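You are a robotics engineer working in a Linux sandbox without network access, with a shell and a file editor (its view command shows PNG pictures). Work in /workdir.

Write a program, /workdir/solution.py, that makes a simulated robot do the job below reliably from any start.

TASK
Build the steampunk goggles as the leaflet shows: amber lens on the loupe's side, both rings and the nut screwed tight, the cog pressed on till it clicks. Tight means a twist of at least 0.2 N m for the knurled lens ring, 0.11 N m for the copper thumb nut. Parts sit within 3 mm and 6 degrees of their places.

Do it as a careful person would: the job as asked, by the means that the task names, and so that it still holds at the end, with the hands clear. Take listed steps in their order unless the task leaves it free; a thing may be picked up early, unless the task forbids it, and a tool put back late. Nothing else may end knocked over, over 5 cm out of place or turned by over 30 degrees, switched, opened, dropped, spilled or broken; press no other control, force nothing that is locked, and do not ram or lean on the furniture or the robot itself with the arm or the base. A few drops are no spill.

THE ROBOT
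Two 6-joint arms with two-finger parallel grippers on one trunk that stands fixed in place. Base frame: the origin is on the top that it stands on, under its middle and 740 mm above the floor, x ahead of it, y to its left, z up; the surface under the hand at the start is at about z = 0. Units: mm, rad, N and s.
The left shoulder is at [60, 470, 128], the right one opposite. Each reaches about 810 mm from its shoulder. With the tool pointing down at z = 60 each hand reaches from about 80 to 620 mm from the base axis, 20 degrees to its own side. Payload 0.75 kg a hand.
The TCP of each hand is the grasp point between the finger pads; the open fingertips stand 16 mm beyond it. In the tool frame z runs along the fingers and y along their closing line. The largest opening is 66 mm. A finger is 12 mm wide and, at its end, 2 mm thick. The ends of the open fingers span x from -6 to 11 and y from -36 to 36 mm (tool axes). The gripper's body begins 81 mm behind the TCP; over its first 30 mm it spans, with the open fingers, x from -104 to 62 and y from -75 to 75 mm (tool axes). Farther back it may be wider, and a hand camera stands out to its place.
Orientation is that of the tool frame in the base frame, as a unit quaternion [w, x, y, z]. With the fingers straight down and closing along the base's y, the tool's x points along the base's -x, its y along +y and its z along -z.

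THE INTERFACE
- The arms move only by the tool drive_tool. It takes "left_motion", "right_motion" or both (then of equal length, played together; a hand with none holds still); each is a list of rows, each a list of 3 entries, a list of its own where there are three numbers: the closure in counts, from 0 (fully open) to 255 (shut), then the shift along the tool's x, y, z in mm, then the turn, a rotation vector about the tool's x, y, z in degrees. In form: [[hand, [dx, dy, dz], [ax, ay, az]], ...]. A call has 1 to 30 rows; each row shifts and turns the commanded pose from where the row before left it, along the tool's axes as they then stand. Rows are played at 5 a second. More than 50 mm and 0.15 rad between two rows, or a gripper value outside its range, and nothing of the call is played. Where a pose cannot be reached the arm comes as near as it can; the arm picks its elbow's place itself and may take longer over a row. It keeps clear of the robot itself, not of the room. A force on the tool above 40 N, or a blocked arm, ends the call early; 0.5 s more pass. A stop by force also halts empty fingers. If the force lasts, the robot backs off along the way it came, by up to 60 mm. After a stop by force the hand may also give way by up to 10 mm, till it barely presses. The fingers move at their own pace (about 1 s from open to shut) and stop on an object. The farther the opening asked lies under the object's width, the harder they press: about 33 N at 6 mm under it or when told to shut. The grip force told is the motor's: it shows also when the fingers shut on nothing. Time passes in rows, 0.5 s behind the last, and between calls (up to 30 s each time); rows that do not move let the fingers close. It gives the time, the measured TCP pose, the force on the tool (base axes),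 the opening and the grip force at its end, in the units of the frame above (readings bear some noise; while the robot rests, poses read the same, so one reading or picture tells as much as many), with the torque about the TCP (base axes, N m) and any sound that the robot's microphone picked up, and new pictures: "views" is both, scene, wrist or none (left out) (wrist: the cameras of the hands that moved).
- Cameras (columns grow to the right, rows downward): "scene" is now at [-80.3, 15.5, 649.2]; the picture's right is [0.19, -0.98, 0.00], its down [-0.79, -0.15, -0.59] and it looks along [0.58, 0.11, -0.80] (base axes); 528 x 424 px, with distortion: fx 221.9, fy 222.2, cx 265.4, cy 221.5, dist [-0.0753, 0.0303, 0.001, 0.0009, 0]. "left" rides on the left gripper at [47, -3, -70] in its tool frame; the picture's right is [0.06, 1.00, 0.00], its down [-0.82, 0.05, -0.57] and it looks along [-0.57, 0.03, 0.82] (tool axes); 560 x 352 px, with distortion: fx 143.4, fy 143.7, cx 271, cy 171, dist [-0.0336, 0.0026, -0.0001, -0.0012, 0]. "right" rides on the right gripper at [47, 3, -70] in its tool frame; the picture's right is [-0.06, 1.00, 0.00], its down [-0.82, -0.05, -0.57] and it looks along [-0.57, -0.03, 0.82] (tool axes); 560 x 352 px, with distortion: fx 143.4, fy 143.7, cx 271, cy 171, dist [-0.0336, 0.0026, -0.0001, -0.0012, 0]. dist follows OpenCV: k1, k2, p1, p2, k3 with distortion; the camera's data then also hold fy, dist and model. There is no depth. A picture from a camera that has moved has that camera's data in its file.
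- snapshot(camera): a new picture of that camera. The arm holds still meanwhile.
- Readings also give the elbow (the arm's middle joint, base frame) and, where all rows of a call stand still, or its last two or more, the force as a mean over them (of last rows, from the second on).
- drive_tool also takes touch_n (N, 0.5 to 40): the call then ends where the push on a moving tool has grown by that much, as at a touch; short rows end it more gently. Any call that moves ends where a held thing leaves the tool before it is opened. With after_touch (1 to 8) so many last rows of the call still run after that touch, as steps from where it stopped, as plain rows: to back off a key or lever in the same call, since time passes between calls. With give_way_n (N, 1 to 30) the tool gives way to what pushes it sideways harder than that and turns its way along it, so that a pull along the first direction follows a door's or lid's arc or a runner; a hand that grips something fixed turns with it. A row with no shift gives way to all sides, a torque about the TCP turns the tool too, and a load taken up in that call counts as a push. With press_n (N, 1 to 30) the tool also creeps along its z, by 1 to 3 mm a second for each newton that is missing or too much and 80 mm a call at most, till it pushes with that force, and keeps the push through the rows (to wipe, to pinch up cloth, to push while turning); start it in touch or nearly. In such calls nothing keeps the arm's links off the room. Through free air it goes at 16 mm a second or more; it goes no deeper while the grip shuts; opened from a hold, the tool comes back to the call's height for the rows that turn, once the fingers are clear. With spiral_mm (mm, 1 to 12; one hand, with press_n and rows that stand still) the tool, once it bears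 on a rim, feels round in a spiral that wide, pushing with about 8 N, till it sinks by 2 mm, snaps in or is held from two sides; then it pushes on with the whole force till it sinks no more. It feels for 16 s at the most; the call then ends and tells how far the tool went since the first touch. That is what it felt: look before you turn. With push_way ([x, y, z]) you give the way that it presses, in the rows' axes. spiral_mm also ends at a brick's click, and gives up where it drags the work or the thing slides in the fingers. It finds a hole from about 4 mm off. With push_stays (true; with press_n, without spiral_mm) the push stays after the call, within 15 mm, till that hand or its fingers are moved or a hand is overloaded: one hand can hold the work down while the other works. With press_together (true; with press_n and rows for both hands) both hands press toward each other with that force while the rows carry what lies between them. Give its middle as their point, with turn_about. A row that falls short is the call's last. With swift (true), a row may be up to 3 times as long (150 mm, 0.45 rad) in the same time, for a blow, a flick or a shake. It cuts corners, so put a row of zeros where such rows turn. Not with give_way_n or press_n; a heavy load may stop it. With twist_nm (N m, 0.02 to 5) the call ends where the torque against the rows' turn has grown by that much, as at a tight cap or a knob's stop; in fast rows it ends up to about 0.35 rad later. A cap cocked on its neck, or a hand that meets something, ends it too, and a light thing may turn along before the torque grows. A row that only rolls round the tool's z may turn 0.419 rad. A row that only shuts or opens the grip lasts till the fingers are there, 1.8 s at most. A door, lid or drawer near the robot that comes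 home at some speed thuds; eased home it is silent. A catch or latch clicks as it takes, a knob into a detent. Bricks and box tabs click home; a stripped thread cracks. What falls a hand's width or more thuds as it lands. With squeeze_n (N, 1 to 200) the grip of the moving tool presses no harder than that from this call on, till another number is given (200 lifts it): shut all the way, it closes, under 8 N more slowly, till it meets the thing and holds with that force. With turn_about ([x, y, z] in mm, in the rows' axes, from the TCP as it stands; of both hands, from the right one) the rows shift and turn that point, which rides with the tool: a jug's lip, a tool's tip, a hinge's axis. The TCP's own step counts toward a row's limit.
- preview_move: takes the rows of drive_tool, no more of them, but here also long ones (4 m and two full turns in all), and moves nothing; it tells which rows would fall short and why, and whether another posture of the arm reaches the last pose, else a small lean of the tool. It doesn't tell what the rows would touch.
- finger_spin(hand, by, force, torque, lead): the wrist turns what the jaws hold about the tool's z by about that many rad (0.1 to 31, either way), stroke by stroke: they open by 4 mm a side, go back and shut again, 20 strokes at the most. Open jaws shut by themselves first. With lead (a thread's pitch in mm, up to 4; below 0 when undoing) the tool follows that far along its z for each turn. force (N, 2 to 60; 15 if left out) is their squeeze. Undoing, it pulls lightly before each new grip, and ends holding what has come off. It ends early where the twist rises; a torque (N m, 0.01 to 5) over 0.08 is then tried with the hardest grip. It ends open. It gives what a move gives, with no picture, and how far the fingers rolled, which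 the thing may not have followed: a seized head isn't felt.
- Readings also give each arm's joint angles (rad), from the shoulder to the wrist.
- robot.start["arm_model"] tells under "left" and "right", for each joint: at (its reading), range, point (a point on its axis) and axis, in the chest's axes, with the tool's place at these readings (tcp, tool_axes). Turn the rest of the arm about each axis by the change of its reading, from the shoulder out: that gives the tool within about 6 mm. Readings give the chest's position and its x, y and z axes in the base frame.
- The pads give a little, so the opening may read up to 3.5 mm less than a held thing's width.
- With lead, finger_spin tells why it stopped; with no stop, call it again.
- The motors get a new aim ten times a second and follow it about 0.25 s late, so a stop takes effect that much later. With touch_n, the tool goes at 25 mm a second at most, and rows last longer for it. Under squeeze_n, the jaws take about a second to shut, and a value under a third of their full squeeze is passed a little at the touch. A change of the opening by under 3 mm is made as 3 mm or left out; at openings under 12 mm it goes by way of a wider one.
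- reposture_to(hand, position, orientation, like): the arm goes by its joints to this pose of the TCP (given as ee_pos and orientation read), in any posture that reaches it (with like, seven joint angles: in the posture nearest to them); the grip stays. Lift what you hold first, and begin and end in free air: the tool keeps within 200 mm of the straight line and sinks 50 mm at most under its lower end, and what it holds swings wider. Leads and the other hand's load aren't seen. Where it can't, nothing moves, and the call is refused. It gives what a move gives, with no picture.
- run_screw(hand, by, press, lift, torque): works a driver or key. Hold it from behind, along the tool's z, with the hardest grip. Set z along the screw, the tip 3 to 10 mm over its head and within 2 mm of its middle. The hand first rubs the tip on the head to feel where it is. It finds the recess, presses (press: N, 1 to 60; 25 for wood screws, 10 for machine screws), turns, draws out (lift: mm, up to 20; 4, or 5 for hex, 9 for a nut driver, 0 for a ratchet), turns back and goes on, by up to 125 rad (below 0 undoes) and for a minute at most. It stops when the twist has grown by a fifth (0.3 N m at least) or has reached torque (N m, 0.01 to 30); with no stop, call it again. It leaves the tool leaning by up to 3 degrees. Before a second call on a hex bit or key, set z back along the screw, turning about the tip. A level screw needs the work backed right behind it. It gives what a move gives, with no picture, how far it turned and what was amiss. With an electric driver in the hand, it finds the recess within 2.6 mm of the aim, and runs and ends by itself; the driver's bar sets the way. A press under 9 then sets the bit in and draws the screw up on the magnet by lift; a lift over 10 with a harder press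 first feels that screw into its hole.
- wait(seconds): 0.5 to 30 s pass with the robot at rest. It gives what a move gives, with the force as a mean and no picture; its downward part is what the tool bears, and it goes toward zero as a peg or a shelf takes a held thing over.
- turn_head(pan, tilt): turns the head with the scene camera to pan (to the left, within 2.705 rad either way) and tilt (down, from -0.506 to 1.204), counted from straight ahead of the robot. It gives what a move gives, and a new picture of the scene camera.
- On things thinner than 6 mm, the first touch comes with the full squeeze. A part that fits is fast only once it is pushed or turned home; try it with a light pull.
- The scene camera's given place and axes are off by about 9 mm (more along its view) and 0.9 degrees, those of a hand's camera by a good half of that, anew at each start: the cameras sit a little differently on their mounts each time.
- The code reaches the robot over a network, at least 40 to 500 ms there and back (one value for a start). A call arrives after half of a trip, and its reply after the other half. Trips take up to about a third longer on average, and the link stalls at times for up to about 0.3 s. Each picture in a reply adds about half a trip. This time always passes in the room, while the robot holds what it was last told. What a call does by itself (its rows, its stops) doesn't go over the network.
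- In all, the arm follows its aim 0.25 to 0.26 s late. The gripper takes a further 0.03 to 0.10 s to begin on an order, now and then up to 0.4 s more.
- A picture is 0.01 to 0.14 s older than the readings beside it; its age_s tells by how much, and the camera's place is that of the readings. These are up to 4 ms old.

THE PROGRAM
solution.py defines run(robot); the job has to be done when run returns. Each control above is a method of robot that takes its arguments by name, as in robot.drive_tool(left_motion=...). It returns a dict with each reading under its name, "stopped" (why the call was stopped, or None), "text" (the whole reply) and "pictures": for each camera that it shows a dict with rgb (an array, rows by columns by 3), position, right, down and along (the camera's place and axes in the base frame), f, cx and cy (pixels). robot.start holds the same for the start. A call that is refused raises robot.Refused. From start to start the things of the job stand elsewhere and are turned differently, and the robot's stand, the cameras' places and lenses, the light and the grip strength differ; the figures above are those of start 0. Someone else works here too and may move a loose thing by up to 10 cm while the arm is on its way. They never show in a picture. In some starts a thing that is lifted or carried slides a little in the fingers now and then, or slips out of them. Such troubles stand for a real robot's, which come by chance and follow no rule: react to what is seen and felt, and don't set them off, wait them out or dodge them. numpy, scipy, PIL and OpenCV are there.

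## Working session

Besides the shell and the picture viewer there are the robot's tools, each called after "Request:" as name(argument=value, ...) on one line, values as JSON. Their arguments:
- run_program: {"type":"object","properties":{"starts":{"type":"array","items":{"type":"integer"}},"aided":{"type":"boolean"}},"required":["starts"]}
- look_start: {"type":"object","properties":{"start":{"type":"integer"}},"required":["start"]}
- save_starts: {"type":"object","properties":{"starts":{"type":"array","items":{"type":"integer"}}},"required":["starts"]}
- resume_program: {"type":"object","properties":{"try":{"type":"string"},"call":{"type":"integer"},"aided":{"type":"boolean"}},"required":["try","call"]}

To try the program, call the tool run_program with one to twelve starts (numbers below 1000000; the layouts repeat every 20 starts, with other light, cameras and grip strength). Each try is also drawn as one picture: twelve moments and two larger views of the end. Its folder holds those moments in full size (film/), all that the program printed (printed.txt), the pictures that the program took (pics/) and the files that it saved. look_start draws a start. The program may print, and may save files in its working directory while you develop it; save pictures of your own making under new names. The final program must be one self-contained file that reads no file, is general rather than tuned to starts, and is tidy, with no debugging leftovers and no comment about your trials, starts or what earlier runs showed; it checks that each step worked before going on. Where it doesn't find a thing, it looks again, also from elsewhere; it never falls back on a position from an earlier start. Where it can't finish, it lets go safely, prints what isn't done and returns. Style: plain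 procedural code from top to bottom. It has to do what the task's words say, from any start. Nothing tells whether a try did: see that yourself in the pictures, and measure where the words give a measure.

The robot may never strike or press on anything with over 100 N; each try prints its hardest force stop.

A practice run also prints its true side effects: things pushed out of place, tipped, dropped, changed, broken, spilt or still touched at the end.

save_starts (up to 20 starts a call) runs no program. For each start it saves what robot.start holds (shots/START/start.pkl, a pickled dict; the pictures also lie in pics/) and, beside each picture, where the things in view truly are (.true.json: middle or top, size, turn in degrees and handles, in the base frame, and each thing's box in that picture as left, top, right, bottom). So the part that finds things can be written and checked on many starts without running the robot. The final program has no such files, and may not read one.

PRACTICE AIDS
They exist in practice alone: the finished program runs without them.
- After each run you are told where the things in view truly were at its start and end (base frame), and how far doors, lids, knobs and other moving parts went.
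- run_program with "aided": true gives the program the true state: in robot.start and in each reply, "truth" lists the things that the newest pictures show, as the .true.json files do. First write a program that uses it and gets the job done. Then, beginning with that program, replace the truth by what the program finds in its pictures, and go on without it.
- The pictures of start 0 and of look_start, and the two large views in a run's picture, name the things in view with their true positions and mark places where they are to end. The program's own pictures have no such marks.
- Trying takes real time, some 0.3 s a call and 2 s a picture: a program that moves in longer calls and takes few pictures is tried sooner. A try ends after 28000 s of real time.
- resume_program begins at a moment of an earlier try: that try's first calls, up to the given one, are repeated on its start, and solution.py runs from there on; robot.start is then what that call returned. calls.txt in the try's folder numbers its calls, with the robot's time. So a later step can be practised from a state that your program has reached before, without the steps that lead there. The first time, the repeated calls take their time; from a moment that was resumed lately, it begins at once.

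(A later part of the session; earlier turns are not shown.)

```bash
cd /workdir; ls; wc -l src/*; cat dev/build.sh; cat src/a_head.py src/b_arm.py
```

```text
__pycache__
cache
dev
pics
runs
shots
solution.py
src
start0
v
   88 src/a_head.py
  229 src/b_arm.py
  205 src/c_edges.py
  145 src/d_calib.py
   94 src/e_shapes.py
  272 src/f_room.py
  197 src/g_find.py
  354 src/h_handle.py
   75 src/z_run.py
 1659 total
#!/bin/bash
# usage: build.sh dev | final | experiment.py
cd /workdir
if [ "$1" = final ]; then
  cat src/[a-z]_*.py | grep -v '# DEBUG$' | sed -e 's/left = \(lower(.*\)  # DEBUGVAR/\1/' -e 's/\(\w*\), out = \(.*\), \[\]  # DEBUGVAR/\1 = \2/' > solution.py
elif [ "$1" = dev ]; then (cat src/[a-z]_*.py; echo "experiment = run"; cat dev/dbg.py) > solution.py
else (cat src/[a-z]_*.py; echo "job = run"; cat dev/dbg.py $1) > solution.py; fi
python3 -m py_compile solution.py
"""Builds the steampunk goggles: lenses, rings, spacer, loupe, thumb nut and cog, in the leaflet's order.

Lengths are in mm, angles in rad. A pose is a 4 x 4 matrix in the base frame. Each arm is first calibrated against
the board with its own camera; parts are located by fitting their outlines to the edges in the pictures.
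"""
from types import SimpleNamespace

import cv2
import numpy as np
from scipy.ndimage import gaussian_filter1d

HANDS = ("left", "right")
SIDE = {"left": 1.0, "right": -1.0}
UP = np.array([0.0, 0.0, 1.0])
inv, norm = np.linalg.inv, np.linalg.norm

S = SimpleNamespace()  # what is known of the robot and the table; filled by run()


class Trouble(Exception):
    """A step did not work."""


# ---------------------------------------------------------------- poses

def pose(rotation=np.eye(3), position=(0, 0, 0)):
    T = np.eye(4)
    T[:3, :3], T[:3, 3] = rotation, position
    return T


def shift(x=0.0, y=0.0, z=0.0):
    return pose(position=(x, y, z))


def turn(x=0.0, y=0.0, z=0.0):
    return pose(cv2.Rodrigues(np.array([x, y, z], float))[0])


def twist(v):
    """Pose of six numbers: a shift and a rotation vector."""
    return shift(*v[:3]) @ turn(*v[3:6])


def rotvec(T):
    R = T[:3, :3]
    axis = np.array([R[2, 1] - R[1, 2], R[0, 2] - R[2, 0], R[1, 0] - R[0, 1]]) / 2
    sine, cosine = norm(axis), (np.trace(R) - 1) / 2
    if sine < 1e-6:
        return axis if cosine > 0 else cv2.Rodrigues(R.copy())[0].ravel()
    return axis * np.arctan2(sine, cosine) / sine


def untwist(T):
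    return np.r_[T[:3, 3], rotvec(T)]


def apply(T, points):
    return np.asarray(points, float) @ T[:3, :3].T + T[:3, 3]


def heading(T):
    return np.arctan2(T[1, 0], T[0, 0])


def wrap(angle):
    return (angle + np.pi) % (2 * np.pi) - np.pi


def unit(v):
    return np.asarray(v, float) / max(norm(v), 1e-9)


def lean(T):
    """Angle of a pose's z axis from the vertical, up or down."""
    return np.arccos(min(abs(T[2, 2]), 1.0))


def hand_down(position, yaw=0.0):
    """Tool pose with the fingers straight down; at yaw 0 they close along y and the camera looks ahead."""
    return shift(*position) @ turn(z=yaw) @ pose(np.diag([-1.0, 1.0, -1.0]))


def derivative(function, x, step=1e-5):
    here = function(x)
    return here, np.array([(function(x + d) - here) / step for d in np.eye(len(x)) * step]).T


# ---------------------------------------------------------------- the arms

JOINT_LOW = np.array([-3.0, -1.7, 0.62, -3.0, 0.25, -2.95])
JOINT_HIGH = np.array([1.31, 1.2, 2.9, 3.0, 2.1, 2.95])
# Spread of what is calibrated: joint offsets, the camera's mount, the arm's foot on the table.
CALIBRATION_SPREAD = np.array([.02, .015, .015, .04, .04, .04, 5, 5, 12, .006, .006, .006, 12, 12, 4, .006, .006, .02])
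FINGERTIP = 16.0  # beyond the TCP
OPEN = 66.0
WRIST = np.array([False, False, False, True, True, False])
STICKING = np.array([0.002, 0.0012, 0.003, 0, 0, 0.005])  # smaller steps than these are not asked of the joints
STIFFNESS = np.array([43.0, 265.0, 227.0, 10.0, 37.0, 10.0])  # N m / rad


def forward(hand, q):
    """Pose of the TCP as the motors read it."""
    s = -SIDE[hand]
    c, n = np.cos(q * [s, 1, 1, s, 1, s]), np.sin(q * [s, 1, 1, s, 1, s])
    about = [np.array([[c[j], 0, n[j]], [0, 1, 0], [-n[j], 0, c[j]]] if j in (1, 2, 4) else
                      [[c[j], -n[j], 0], [n[j], c[j], 0], [0, 0, 1]]) for j in range(6)]
    upper = about[0] @ about[1]
    fore = upper @ about[2]
    end = fore @ about[3] @ about[4] @ about[5]
    return pose(end, np.array([60, 470 * SIDE[hand], 128]) + upper @ [59.55, 0, 300] + fore[:, 2] * 300
                + end[:, 2] * 199.75)


def backward(hand, T, roll=0.0):
    """Joint angles (elbow up, last joint nearest to roll) for a read pose; a pose too far gives a stretched arm."""
    s = -SIDE[hand]
    wrist = T[:3, 3] - 199.75 * T[:3, 2] - [60, 470 * SIDE[hand], 128]
    upper, bend = np.hypot(59.55, 300), np.arctan2(59.55, 300)
    elbow = np.arccos(np.clip((wrist @ wrist - upper ** 2 - 300 ** 2) / (600 * upper), -1, 1))
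    raised = np.arctan2(np.hypot(*wrist[:2]), wrist[2]) - np.arctan2(300 * np.sin(elbow), upper + 300 * np.cos(elbow))
    q = np.array([s * np.arctan2(wrist[1], wrist[0]), raised - bend, elbow + bend, 0, 0, 0])
    R = forward(hand, q)[:3, :3].T @ T[:3, :3]
    q[3:] = s * np.arctan2(R[1, 2], R[0, 2]), np.arccos(np.clip(R[2, 2], -1, 1)), s * np.arctan2(R[2, 1], -R[2, 0])
    q[5] = roll + wrap(q[5] - roll)
    return q


def true_pose(hand, q, calibration=None):
    c = S.arm[hand].calibration if calibration is None else calibration
    return twist(c[12:]) @ forward(hand, q + c[:6])


def mount(hand, calibration=None):
    """Pose of the hand's camera in the tool frame."""
    c = S.arm[hand].calibration if calibration is None else calibration
    return nominal_mount(hand) @ twist(c[6:12])


def nominal_mount(hand):
    return turn(z=-0.06 * SIDE[hand]) @ shift(47.2, 0, -70.05) @ turn(y=-0.6124) @ turn(z=np.pi / 2)


def joints_for(hand, T, roll=0.0):
    """The joint readings at which the tool truly is at T."""
    c = S.arm[hand].calibration
    return backward(hand, inv(twist(c[12:])) @ T, roll) - c[:6]


def allowed(q, slack=0.0):
    return bool(np.all(q > JOINT_LOW - slack) and np.all(q < JOINT_HIGH + slack))


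def reachable(hand, T):
    return allowed(joints_for(hand, T))


def joints(hand):
    w, x, y, z = unit(S.reply[hand + "_orientation"])
    half = np.arctan2(norm([x, y, z]), w)
    T = twist(np.r_[S.reply[hand + "_ee_pos"], unit([x, y, z]) * 2 * half])
    return backward(hand, T, S.reply[hand + "_joint angles"][6])


def tool(hand):
    return true_pose(hand, joints(hand))


def opening(hand):
    return S.reply[hand + "_gripper_width"]


def roll_torque(hand):
    """Torque with which the hand turns clockwise about its own axis, the joint's friction included."""
    return -np.dot(S.reply[hand + "_ft_torque"], forward(hand, joints(hand))[:3, 2])


def call(name, **arguments):
    S.reply = getattr(S.robot, name)(**arguments)
    S.heard += " ".join(line for line in S.reply["text"].splitlines() if line.startswith("heard"))
    return S.reply


def rows_through(hand, path):
    """drive_tool rows that lead the commanded pose through a path of joint angles."""
    arm, rows = S.arm[hand], []
    for q in path:
        start, span = arm.aim, q - arm.aim
        here = forward(hand, start)
        length = sum(norm(forward(hand, start + span * (k + 1) / 4)[:3, 3] - forward(hand, start + span * k / 4)[:3, 3])
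                     for k in range(4))
        angle = norm(rotvec(inv(here) @ forward(hand, start + span / 20))) * 20
        count = int(max(1, np.ceil(length / (20 if arm.holding else 38)), np.ceil(angle / (0.3 if norm(span[:5]) < 1e-9 else 0.125))))
        for k in range(count):
            there = forward(hand, start + span * (k + 1) / count)
            step = untwist(inv(here) @ there)
            rows.append([arm.closure, step[:3].tolist(), np.degrees(step[3:]).tolist()])
            here = there
        arm.aim = q.copy()
    return rows


def drive(hand, path, **options):
    """Plays a path of joint angles. Returns why it ended early, or None."""
    rows = rows_through(hand, path)
    for first in range(0, len(rows), 30):
        reply = call("drive_tool", **{hand + "_motion": rows[first:first + 30]}, **options)
        early = reply["stopped"] or ("out of reach" if "out of reach" in reply["text"] else None)
        if early:
            S.arm[hand].aim, S.arm[hand].adrift = joints(hand), True
            return early
    return None


def line_to(hand, target):
    """Joint path along which the TCP goes straight from the commanded pose to the target's joint angles."""
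    start = S.arm[hand].aim
    a, b = forward(hand, start)[:3, 3], forward(hand, target)[:3, 3]
    count = int(max(1, np.ceil(norm(b - a) / 34)))
    path = []
    for t in np.arange(1, count) / count:
        between = start + t * (target - start)
        path.append(backward(hand, pose(forward(hand, between)[:3, :3], a + t * (b - a)), between[5]))
    return path + [target]


def move(hand, T):
    """Goes straight to about T."""
    arm, before = S.arm[hand], joints(hand)
    target = joints_for(hand, T)
    early = drive(hand, line_to(hand, target + friction_lead(arm, np.sign(target - before))))
    if early:
        raise Trouble(f"the {hand} hand was held up: {early}")


def anchor(hand):
    """Makes the commanded pose known exactly, by giving it once in absolute terms. For free air only."""
    arm = S.arm[hand]
    q = joints(hand) + friction_lead(arm, np.zeros(6))
    T = forward(hand, q)
    half = rotvec(T) / 2
    call("reposture_to", hand=hand, position=T[:3, 3].tolist(), like=np.insert(q, 2, 0).tolist(),
         orientation=[float(np.cos(norm(half)))] + (unit(half) * np.sin(norm(half))).tolist())
    arm.aim, arm.adrift = q, False


def friction_lead(arm, way):
    """How far the command has to lie beyond each joint to move it in the given direction, or to let it rest."""
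    return np.where(way > 0, arm.lead[1], np.where(way < 0, arm.lead[0], arm.lead.mean(axis=0)))


def miss(hand, T):
    """Shift and turn, in the base frame, from the fingertips to where they would be with the tool at T."""
    here = tool(hand)
    return apply(T, [0, 0, FINGERTIP]) - apply(here, [0, 0, FINGERTIP]), rotvec(T @ inv(here))


def steer(hand, T, push=0.0, free=True, **options):
    """One servo step toward T, pushing down with some newtons.

    The stiff joints are led on by their friction, which is learnt in free air; the wrist makes up for what they
    are too sticky to do. A small roll and back keeps the robot from passing over a tiny step.
    """
    arm, before = S.arm[hand], joints(hand)
    target = joints_for(hand, T, before[5])
    way = np.sign(target - before) * (abs(target - before) > STICKING)
    if push:
        way[1] = 1
    expected = np.where((way != 0) | WRIST, target, before)
    tip, J = derivative(lambda q: apply(true_pose(hand, q), [0, 0, FINGERTIP]), expected)
    expected[WRIST] += np.linalg.lstsq(J[:, WRIST], apply(T, [0, 0, FINGERTIP]) - tip, rcond=None)[0]
    load = np.array([0, push, max(push - 3, 0), push, push, 0]) * -J[2] / 1000
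    command = expected + friction_lead(arm, way * ~WRIST) + load / STIFFNESS
    early = drive(hand, [command + [0, 0, 0, 0, 0, 0.03 * SIDE[hand]], command, command], **options)
    if free and not early:
        short = 0.4 * np.clip(expected - joints(hand), -0.008, 0.008)
        arm.lead += np.array([(way < 0) | WRIST, (way > 0) | WRIST]) * short
        arm.lead[1] = np.clip(arm.lead[1], arm.lead[0], arm.lead[0] + 0.04)
    return early


def settle(hand, T, across=1.0, up=1.5, tries=10):
    """Brings the tool to T in free air. Tells whether it got within the tolerances."""
    if norm(miss(hand, T)[0]) > 12 or norm(miss(hand, T)[1]) > 0.1:
        move(hand, T)
    for _ in range(tries):
        gap, angle = miss(hand, T)
        if norm(gap[:2]) < across and abs(gap[2]) < up and norm(angle) < 0.025:
            return True
        early = steer(hand, T)
        if early:
            raise Trouble(f"the {hand} hand was held up: {early}")
    return False


def lower(hand, T, limit):
    """Goes straight down to T step by step, pushing with up to limit N where it is held up. Gives the height left."""
    push = 0.0
    left = depth = -miss(hand, T)[0][2]
    for _ in range(80):
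        if left < 0.4 or push > limit:
            break
        step = np.clip(0.5 * min(depth - left - 2, left - 2), 1.5, 6) if push < 1.5 else 1.5
        if steer(hand, shift(z=max(left - step, 0)) @ T, push, free=False):
            break
        sunk = left + miss(hand, T)[0][2]
        left -= sunk
        push = push + 1 + 0.3 * push if sunk < 0.35 else max(push - 0.7 * sunk, 0)
    return left


def grip(hand, width, **options):
    """Sets the opening while the arm stands still."""
    S.arm[hand].closure = int(np.clip(round(255 * (1 - width / OPEN)), 0, 255))
    drive(hand, [S.arm[hand].aim] * 2, **options)
```

```bash
cd /workdir; cat src/e_shapes.py src/f_room.py
```

```text
# ---------------------------------------------------------------- the kit
# A part's frame has its origin in the middle of its underside. The loupe's is at its eye, with x toward the glass.
# The goggle frame's y runs along the straps, and the post stands at +x, -y.

CUP_Y, POST, PEG = 40.0, np.array([22.0, -82.0]), np.array([15.0, 0.0])
LEDGE_TOP, NECK_TOP, BRACKET_TOP, POST_TOP, BOSS_TOP, PEG_TOP = 26.5, 31.3, 14.0, 55.0, 31.0, 38.5
LOUPE_LENGTH = norm(POST - [0, -CUP_Y])
LOUPE_YAW = np.arctan2(-CUP_Y - POST[1], -POST[0])


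def turned_part(radius, low, high, bore=0.0, x=0.0):
    """Edges and tube of a cylinder, with or without a bore."""
    edges = [circle(radius, low, x), circle(radius, high, x)] + [circle(bore, z, x) for z in (low, high) if bore]
    return edges, [(x, 0, radius, bore, low, high)]


def joined(*pieces, strong=10.0):
    return make_shape(sum((edges for edges, _ in pieces), []), sum((tubes for _, tubes in pieces), []), strong)


def moved(shape, T):
    """Edges and tubes of a shape that stands upright at T."""
    edges = np.column_stack([apply(T, shape.edges[:, :3]), shape.edges[:, 3:6] @ T[:3, :3].T, shape.edges[:, 6:]])
    return [edges], [(*apply(T, [x, y, 0])[:2], outer, inner, low + T[2, 3], high + T[2, 3])
                     for x, y, outer, inner, low, high in shape.tubes]


def bare_frame():
    edges, tubes = [circle(5.5, BOSS_TOP, *PEG), circle(2.5, POST_TOP, *POST)], []
    for side in (1, -1):
        edges += [circle(r, z, 0, side * CUP_Y) for r, z in ((22, NECK_TOP), (19, LEDGE_TOP), (27, 25))]
        edges += [rectangle(13.3, 9.3, 6, 2.0, (-0.7, -0.5, 0)) + np.r_[0, side * 111.8, np.zeros(7)]]
        edges += [straight((x, side * 68, 2.5), (x, side * 101, 2.5), 3) for x in (10, -10)]
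        tubes += [(0, side * CUP_Y, 24.5, 22, LEDGE_TOP, NECK_TOP), (0, side * CUP_Y, 27, 19, 0, 25)]
    bracket = shift(*POST, BRACKET_TOP) @ turn(z=LOUPE_YAW)
    edges += [straight(*apply(bracket, [[-4, y, 0], [20, y, 0]])) for y in (7, -7)]
    return edges, tubes + [(*POST, 2.1, 0, BRACKET_TOP, 47), (*POST, 2.5, 0, 47, POST_TOP), (*PEG, 5.5, 0, 26.1, BOSS_TOP)]


def kind(shape, radius, height, hold, rest=0.0, entry=0.0, pitch=0.0, middle=0.0):
    """radius, hold: where the fingers take it; over its seat, it meets the frame at entry and is let go at rest."""
    return SimpleNamespace(shape=shape, radius=radius, height=height, hold=hold, rest=rest, entry=entry, pitch=pitch,
                           middle=middle)


STEM = [straight((7, -2.2, 5.5), (32, -2.2, 5.5)), straight((32, 2.2, 5.5), (7, 2.2, 5.5))], []
COG = [circle(10.8, 2), circle(7, 3), circle(7, 9.5)], [(0, 0, 7, -1, 2.7, 7.7)]
KINDS = {
    "frame": kind(joined(bare_frame(), strong=15.0), 27, POST_TOP, 15.0),
    "lens": kind(joined(turned_part(21, 0, 8.5)), 21, 8.5, 6.5, 2.5, 5.0),
    "ring": kind(joined(turned_part(28.2, 0, 14.4), ([circle(18, 14.4)], [])), 29, 14, 8.0, 3.0, 8.0, 2.0),
    "spacer": kind(joined(turned_part(6.9, 0, 26.3, 3.2)), 7, 26, 19.0, 0.0, 41.0),
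    "loupe": kind(joined(turned_part(6.5, 0, 8, 2.75), turned_part(15, 0, 8, 12.5, LOUPE_LENGTH), STEM), 6.5, 8, 5.5, 0.0, 15.0, middle=28.0),
    "nut": kind(joined(turned_part(10.5, 4.3, 14.3, 2.9), turned_part(6, 0, 4.3, 2.9)), 11, 14, 8.5, 4.0, 7.0, 0.8),
    "cog": kind(joined(COG), 7, 14, 7.5, 3.0, 7.5),
}
# In the leaflet's order: name, kind, and the part's place on the frame.
STEPS = (
    ("frame", "frame", np.eye(4)),
    ("amber lens", "lens", shift(0, -CUP_Y, LEDGE_TOP)),
    ("green lens", "lens", shift(0, CUP_Y, LEDGE_TOP)),
    ("first ring", "ring", shift(0, -CUP_Y, 24)),
    ("second ring", "ring", shift(0, CUP_Y, 24)),
    ("spacer", "spacer", shift(*POST, BRACKET_TOP)),
    ("loupe", "loupe", shift(*POST, BRACKET_TOP + 26) @ turn(z=LOUPE_YAW)),
    ("nut", "nut", shift(*POST, BRACKET_TOP + 34)),
    ("cog", "cog", shift(*PEG, BOSS_TOP)),
)


def new_parts():
    """pose: in the base frame while the part is loose; fitted: its pose on the frame once it is there."""
    return {name: SimpleNamespace(name=name, kind=key, seat=seat, pose=None, fitted=None, fast=False, **vars(KINDS[key]))
            for name, key, seat in STEPS}


def mark_fitted(part, where):
    """Notes that a part is on the frame, or no longer is, and redraws the frame's outline."""
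    part.fitted = where
    S.frame.shape = joined(bare_frame(), *(moved(p.shape, p.fitted) for p in S.parts.values() if p.fitted is not None),
                           strong=15.0)


def spread(across, up, tilt, yaw):
    return np.diag(np.array([across, across, up, tilt, tilt, yaw]) ** 2)


def refit(shape, T, views, covariance, guesses=150, refined=3):
    """Best pose of a shape near T, and how much of its outline the pictures bear out."""
    cameras = [inv(view.pose) @ T for view in views]
    found = locate(views, shape, lambda x: [camera @ twist(x) for camera in cameras], covariance, guesses, refined)
    return T @ twist(found.x), found.quality


# ---------------------------------------------------------------- room for the hand, and the choice of a grasp

PINS = ((70, -180), (70, -240), (0, -190))  # on the board
LEAFLET_HALF, LEAFLET_DEPTH, LEAFLET_TOP = 210.0, 96.0, 265.0
TOPPLED = 0.9  # a part that is tilted more has to be stood up
BITE = 3.5  # how far the fingertips reach past the point where they hold a part
BODY = np.array([(x, y, z) for x, y, near in ((-104, 0, -90), (-104, 25, -90), (-104, -25, -90), (62, 22, -58), (62, -22, -58),
                                              (30, 75, -81), (30, -75, -81), (-30, 75, -81), (-30, -75, -81), (0, 75, -60),
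                                              (0, -75, -60), (-60, 0, -81), (62, 0, -58)) for z in (near, -125)])


def finger_points(width):
    return np.array([(x, side * (width / 2 + y), FINGERTIP - h) for side in (1, -1) for h in (0, 8, 16, 28, 42, 58)
                     for x in (-3.5 - 0.35 * h, 3, 9.5 + 0.2 * h) for y in (0, 2.5 + 0.42 * h)])


def columns(part, T):
    """Upright cylinders (x, y, radius, top) that cover a part at T."""
    if part.kind == "frame":
        pieces = [(x, y, outer, high) for x, y, outer, _, _, high in part.shape.tubes] + [(*PEG, 1.5, PEG_TOP)]
        pieces += [(0, y, 14, 6) for y in (-110, -92, -74, 74, 92, 110)] + [(8, 0, 13, 17), (18, -75, 11, BRACKET_TOP)]
    elif part.kind == "loupe":
        pieces = [(0, 0, 6.5, 8), (13, 0, 4, 6), (24, 0, 4, 6), (LOUPE_LENGTH, 0, 15, 8)]
    else:
        outer = 11 if part.kind == "cog" else part.radius
        return np.array([[*apply(T, [0, 0, z])[:2], outer, apply(T, [0, 0, z])[2] + outer * np.sin(lean(T))]
                         for z in (0, part.height)])
    return np.array([[*apply(T, [x, y, top])[:2], radius, apply(T, [x, y, top])[2]] for x, y, radius, top in pieces])


def loose_parts():
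    return [part for part in S.parts.values() if part.pose is not None and part.fitted is None]


def obstacles(*but):
    """Cylinders over the board's pins and all that lies about."""
    pins = [(*apply(S.board, [*pin, 0])[:2], 3, 21) for pin in PINS]
    return np.vstack([pins] + [columns(part, part.pose) for part in loose_parts() if not any(part is p for p in but)])


def off_things(points, things, upward=1.0):
    """Least distance from points to upright cylinders; distances upward count so many times."""
    beside = norm(points[:, None, :2] - things[:, :2], axis=2) - things[:, 2]
    return np.maximum(beside, upward * (points[:, 2:] - things[:, 3])).min()


def off_ground(points, upward=1.0):
    beside = (abs(apply(inv(S.board), points)[:, :2]) - BOARD_HALF).max(1)
    return min(upward * points[:, 2].min(), np.maximum(beside, upward * (points[:, 2] - BOARD_TOP)).min())


def off_fixtures(points):
    """Least distance from points to the leaflet, the camera's pole and the arms' feet."""
    x, y, z = abs(apply(inv(S.leaflet), points)).T
    return min(np.maximum(y - LEAFLET_HALF, x - LEAFLET_DEPTH * (1 - z / LEAFLET_TOP)).min() - 5,
               norm(points[:, :2], axis=1).min() - 50, norm(abs(points[:, :2]) - [60, 470], axis=1).min() - 95)


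def gap(these, those):
    """Least distance across between two sets of cylinders."""
    return (norm(these[:, None, :2] - those[:, :2], axis=2) - these[:, 2:3] - those[:, 2]).min()


def strain(hand, T, width, things):
    """How awkward it is to have the hand at T: 0 at best, infinite where it cannot be."""
    q = joints_for(hand, T)
    if not allowed(q):
        return np.inf
    body, fingers = apply(T, BODY), apply(T, finger_points(width))
    room = min(off_things(fingers, things, 3.0), off_ground(fingers, 3.0), off_things(body, things) - 5,
               off_ground(body) - 5, off_fixtures(np.vstack([body, fingers])))
    if room < 1.5:
        return np.inf
    stretch = 0.3 * max(1.5 - q[2], 0) + 3 * max(0.85 - q[2], 0) + 15 * max(q[0] - JOINT_HIGH[0] + 0.04, 0)
    return 0.03 * max(9 - room, 0) ** 2 + 2 * lean(T) + stretch + 0.1 * q[5] ** 2 + max(abs(q[3]) - 0.6, 0)


def wide(part):
    """Opening with which the fingers go round a part."""
    return min(OPEN, 2 * part.radius + 16)


def grasp(point, spin, pitch=0.0, pad=2.0):
    """Tool pose, in a part's frame, that holds it at a point."""
    return shift(*point) @ turn(z=spin) @ turn(y=pitch) @ hand_down([0, 0, FINGERTIP - BITE]) @ shift(-pad)


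def tilt(T):
    return np.arccos(np.clip(T[2, 2], -1, 1))


def grasps(part, T):
    """Ways to take a part at T, each with what speaks against it. A toppled part has its y axis level."""
    if part.kind == "frame":
        taken = [p.seat[1, 3] for p in S.parts.values() if p.kind == "ring" and p.fitted is not None and not p.fast]
        return [(grasp([0, y, part.hold], spin + skew, pitch), abs(skew) + 2 * abs(pitch))
                for y in (CUP_Y, -CUP_Y) if y not in taken
                for spin in (np.pi / 2, -np.pi / 2) for skew in (-0.3, 0, 0.3) for pitch in (-0.25, 0, 0.25)]
    if tilt(T) > TOPPLED:
        return [(grasp([0, 0, part.hold + 1], spin, side * (pitch - tilt(T))), 0) for spin, side in ((0, 1), (np.pi, -1))
                for pitch in (0, 0.3, 0.5, 0.62, 0.72)]
    spins = np.radians(np.arange(0, 360, 15))
    if part.kind == "loupe":
        spins = spins[abs(np.cos(spins)) > 0.8]
    return [(grasp([0, 0, part.hold + 5 * abs(pitch)], spin, pitch), 2 * abs(pitch)) for spin in spins
            for pitch in (0, -0.2, 0.2, -0.4, 0.4)]


def route(hand, A, B, carried):
    """Poses through which the hand gets from A to B clear of the fixtures, turning on the way, first or last; or None."""
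    points = np.vstack([BODY, [0, 0, FINGERTIP], carried])

    def clear(a, b):
        qa, qb = joints_for(hand, a), joints_for(hand, b)
        between = [pose(true_pose(hand, qa + t * (qb - qa))[:3, :3], a[:3, 3] + t * (b[:3, 3] - a[:3, 3]))
                   for t in np.arange(1, 8) / 8]
        return all(allowed(joints_for(hand, T), 0.02) and off_fixtures(apply(T, points)) > 0 for T in between)
    middle = shift(*(A[:3, 3] + B[:3, 3]) / 2)
    for through in ([], [pose(A[:3, :3], B[:3, 3])], [pose(B[:3, :3], A[:3, 3])],
                    [middle @ pose(A[:3, :3]), middle @ pose(B[:3, :3])]):
        poses = [A] + through + [B]
        if all(reachable(hand, T) for T in through) and all(map(clear, poses, poses[1:])):
            return poses[1:]
    return None


def extent(part, held):
    """Points on a held part's rim, in the tool frame."""
    return apply(held, part.shape.edges[::7, :3])


def plan(part, targets):
    """The easiest way to take a part and bring it to one of the targets (pose, what speaks against it), or None."""
    things, best, lift = obstacles(part), SimpleNamespace(cost=np.inf), shift(z=45)
    ways = [(cost + strain(hand, part.pose @ hold, wide(part), things), hand, hold)
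            for hand in HANDS for hold, cost in grasps(part, part.pose)]
    for cost, hand, hold in sorted(ways, key=lambda way: way[0]):
        for target, more in targets:
            if cost + more < best.cost - 0.1:
                total = cost + more + strain(hand, target @ hold, 2 * part.radius + 6, things)
                if total < best.cost and route(hand, lift @ part.pose @ hold, lift @ target @ hold, extent(part, inv(hold))):
                    best = SimpleNamespace(cost=total, part=part, hand=hand, hold=hold, target=target, seat=None)
    return best if best.cost < np.inf else None


def spun(T, part):
    """All poses in which a part sits as at T."""
    return [T @ turn(z=spin) for spin in np.radians(np.arange(0, 360, 360 if part.kind == "loupe" else 20))]


def travel_height(a, b, reach):
    """Height that clears all within reach of the way from a to b."""
    things = obstacles(*(arm.holding for arm in S.arm.values()))
    span = (b - a)[:2]
    along = np.clip((things[:, :2] - a[:2]) @ span / max(span @ span, 1e-6), 0, 1)
    near = norm(things[:, :2] - a[:2] - along[:, None] * span, axis=1) < things[:, 2] + reach
    return max(things[near, 3].max(initial=0), 30 if norm(span) > 60 else MAT_TOP) + 14


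# ---------------------------------------------------------------- where to work, and where to put things aside

def on_strap(site, hand, height):
    """Pose of a hand that leans outward with its fingertips on the end of the frame's strap on its own side."""
    return (site @ shift(0, SIDE[hand] * 110, 3 + height) @ turn(x=-SIDE[hand] * 0.65) @ hand_down([0, 0, FINGERTIP])
            @ shift(-2.5))


def in_the_way(part, T, site):
    """Whether a part at T would hinder the frame at a site, or a hand that holds it down there."""
    own = columns(part, T)
    if gap(own, columns(S.frame, site)) < max(7, 20 - part.radius):
        return True
    points = np.vstack([apply(on_strap(site, hand, 0), np.vstack([BODY, finger_points(0)])) for hand in HANDS])
    return part.kind not in ("lens", "ring") and off_things(points, own) < 6


def hindrances(site):
    return [part for part in loose_parts() if part is not S.frame and in_the_way(part, part.pose, site)]


def site_strain(site):
    """How awkward it is for both hands to work on the frame at a site."""
    pins, footprint = obstacles(*S.parts.values()), columns(S.frame, site)
    if gap(footprint, pins) < 6 or (abs(apply(inv(S.board), footprint[:, :3])[:, :2]) > BOARD_HALF - 15).any():
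        return np.inf
    total = 2.0 * len(hindrances(site)) + 0.4 * np.ptp(ground(apply(site, [[20, 0, 0], [-20, 0, 0]])))
    for hand, point in (("left", (0, CUP_Y)), ("left", (0, -CUP_Y)), ("right", (0, -CUP_Y)), ("right", POST), ("right", PEG)):
        total += strain(hand, hand_down(apply(site, [*point, 50]), -SIDE[hand]), 0, pins)
    return total + sum(strain(hand, on_strap(site, hand, 2), 0, pins) for hand in HANDS)


def sites():
    return [shift(x, y, ground(np.array([x, y]))) @ turn(z=yaw)
            for x in range(215, 295, 13) for y in range(-20, 61, 16) for yaw in (-0.25, 0, 0.25)]


def spots(part, tilts):
    """Free, level places for a part at the given tilts, from which the hand on its seat's side can take it on."""
    hand, things, found = HANDS[int(part.seat[1, 3] <= 0)], obstacles(part), []
    size = 35 if part.kind == "loupe" else part.radius
    for x in range(140, 420, 30):
        for y in range(-320, 321, 40):
            rim = circle(size + 6, 0, x, y)[:, :3]
            if np.ptp(ground(rim)) > 0 or gap(np.array([[x, y, size]]), things) < 25 or off_fixtures(rim) < 10:
                continue
            onward = None
            for yaw in np.arange(8) * np.pi / 4:
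                T = [rested(part, shift(x, y) @ turn(z=yaw) @ turn(y=angle) @ shift(-part.middle, 0, -part.height / 2))
                     for angle in tilts]
                if onward is None or tilts[0] > TOPPLED or part.kind == "loupe":
                    holds = [grasp([0, 0, part.hold], spin, side * max(tilts[0] - 0.62, 0))
                             for spin, side in ((0, -1), (np.pi, 1))]
                    onward = np.inf if in_the_way(part, T[0], S.site) else min(
                        strain(hand, T[0] @ hold, wide(part), things) for hold in holds)
                found += [(target, onward + 2 * abs(angle - tilts[0])) for target, angle in zip(T, tilts)]
    return sorted((spot for spot in found if spot[1] < np.inf), key=lambda spot: spot[1])


def way_aside(part):
    """A way to a free place, at which a toppled part is stood up if that can be done at once."""
    if tilt(part.pose) <= TOPPLED:
        return plan(part, spots(part, [0]))
    return plan(part, spots(part, [0, 0.12, 0.22])) or plan(part, spots(part, [np.pi / 2, np.pi / 2 + 0.1]))


def way_to_site():
    """Chooses the work site. Gives a way to bring the frame there, or None if it may stay."""
    S.site = S.frame.pose
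    stay = site_strain(S.site) - (6 if any(part.fitted is not None for part in S.parts.values()) else 1.5)
    if stay < 2:
        return None
    way = plan(S.frame, sorted((site for site in ((T, site_strain(T)) for T in sites()) if site[1] < stay),
                               key=lambda site: site[1]))
    if way:
        S.site = way.target
    elif stay == np.inf:
        raise Trouble("the frame cannot be brought to where both hands reach it")
    return way


def way_to_seat(part):
    """A way to the part's seat if there is an easy one, else to a place from which there will be."""
    way = None
    if tilt(part.pose) < (0.2 if part.kind == "cog" else TOPPLED):
        way = plan(part, [(S.frame.pose @ shift(z=part.rest + 0.5) @ T, 0) for T in spun(part.seat, part)])
    if way is None or way.cost > 4:
        other = way_aside(part)
        if other and (way is None or other.cost + 1.5 < way.cost):
            return other
    if way:
        way.seat = shift(z=-part.rest - 0.5) @ inv(S.frame.pose) @ way.target
    return way


def next_way(part):
    """The next thing to carry so that a part gets onto the frame or can be fastened there; None if all is ready."""
    way = way_to_site()
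    hindering = hindrances(S.site)
    if hindering:
        part, way = hindering[0], way_aside(hindering[0])
    elif way or part.fitted is not None:
        return way
    else:
        way = way_to_seat(part)
    neighbours = sorted((p for p in loose_parts() if p is not part and p is not S.frame),
                        key=lambda p: gap(columns(p, p.pose), columns(part, part.pose)))
    for neighbour in neighbours[:1]:
        if way is None and gap(columns(neighbour, neighbour.pose), columns(part, part.pose)) < 40:
            way = way_aside(neighbour)
    if way is None:
        raise Trouble(f"no hand can take the {part.name} where it lies")
    return way
```

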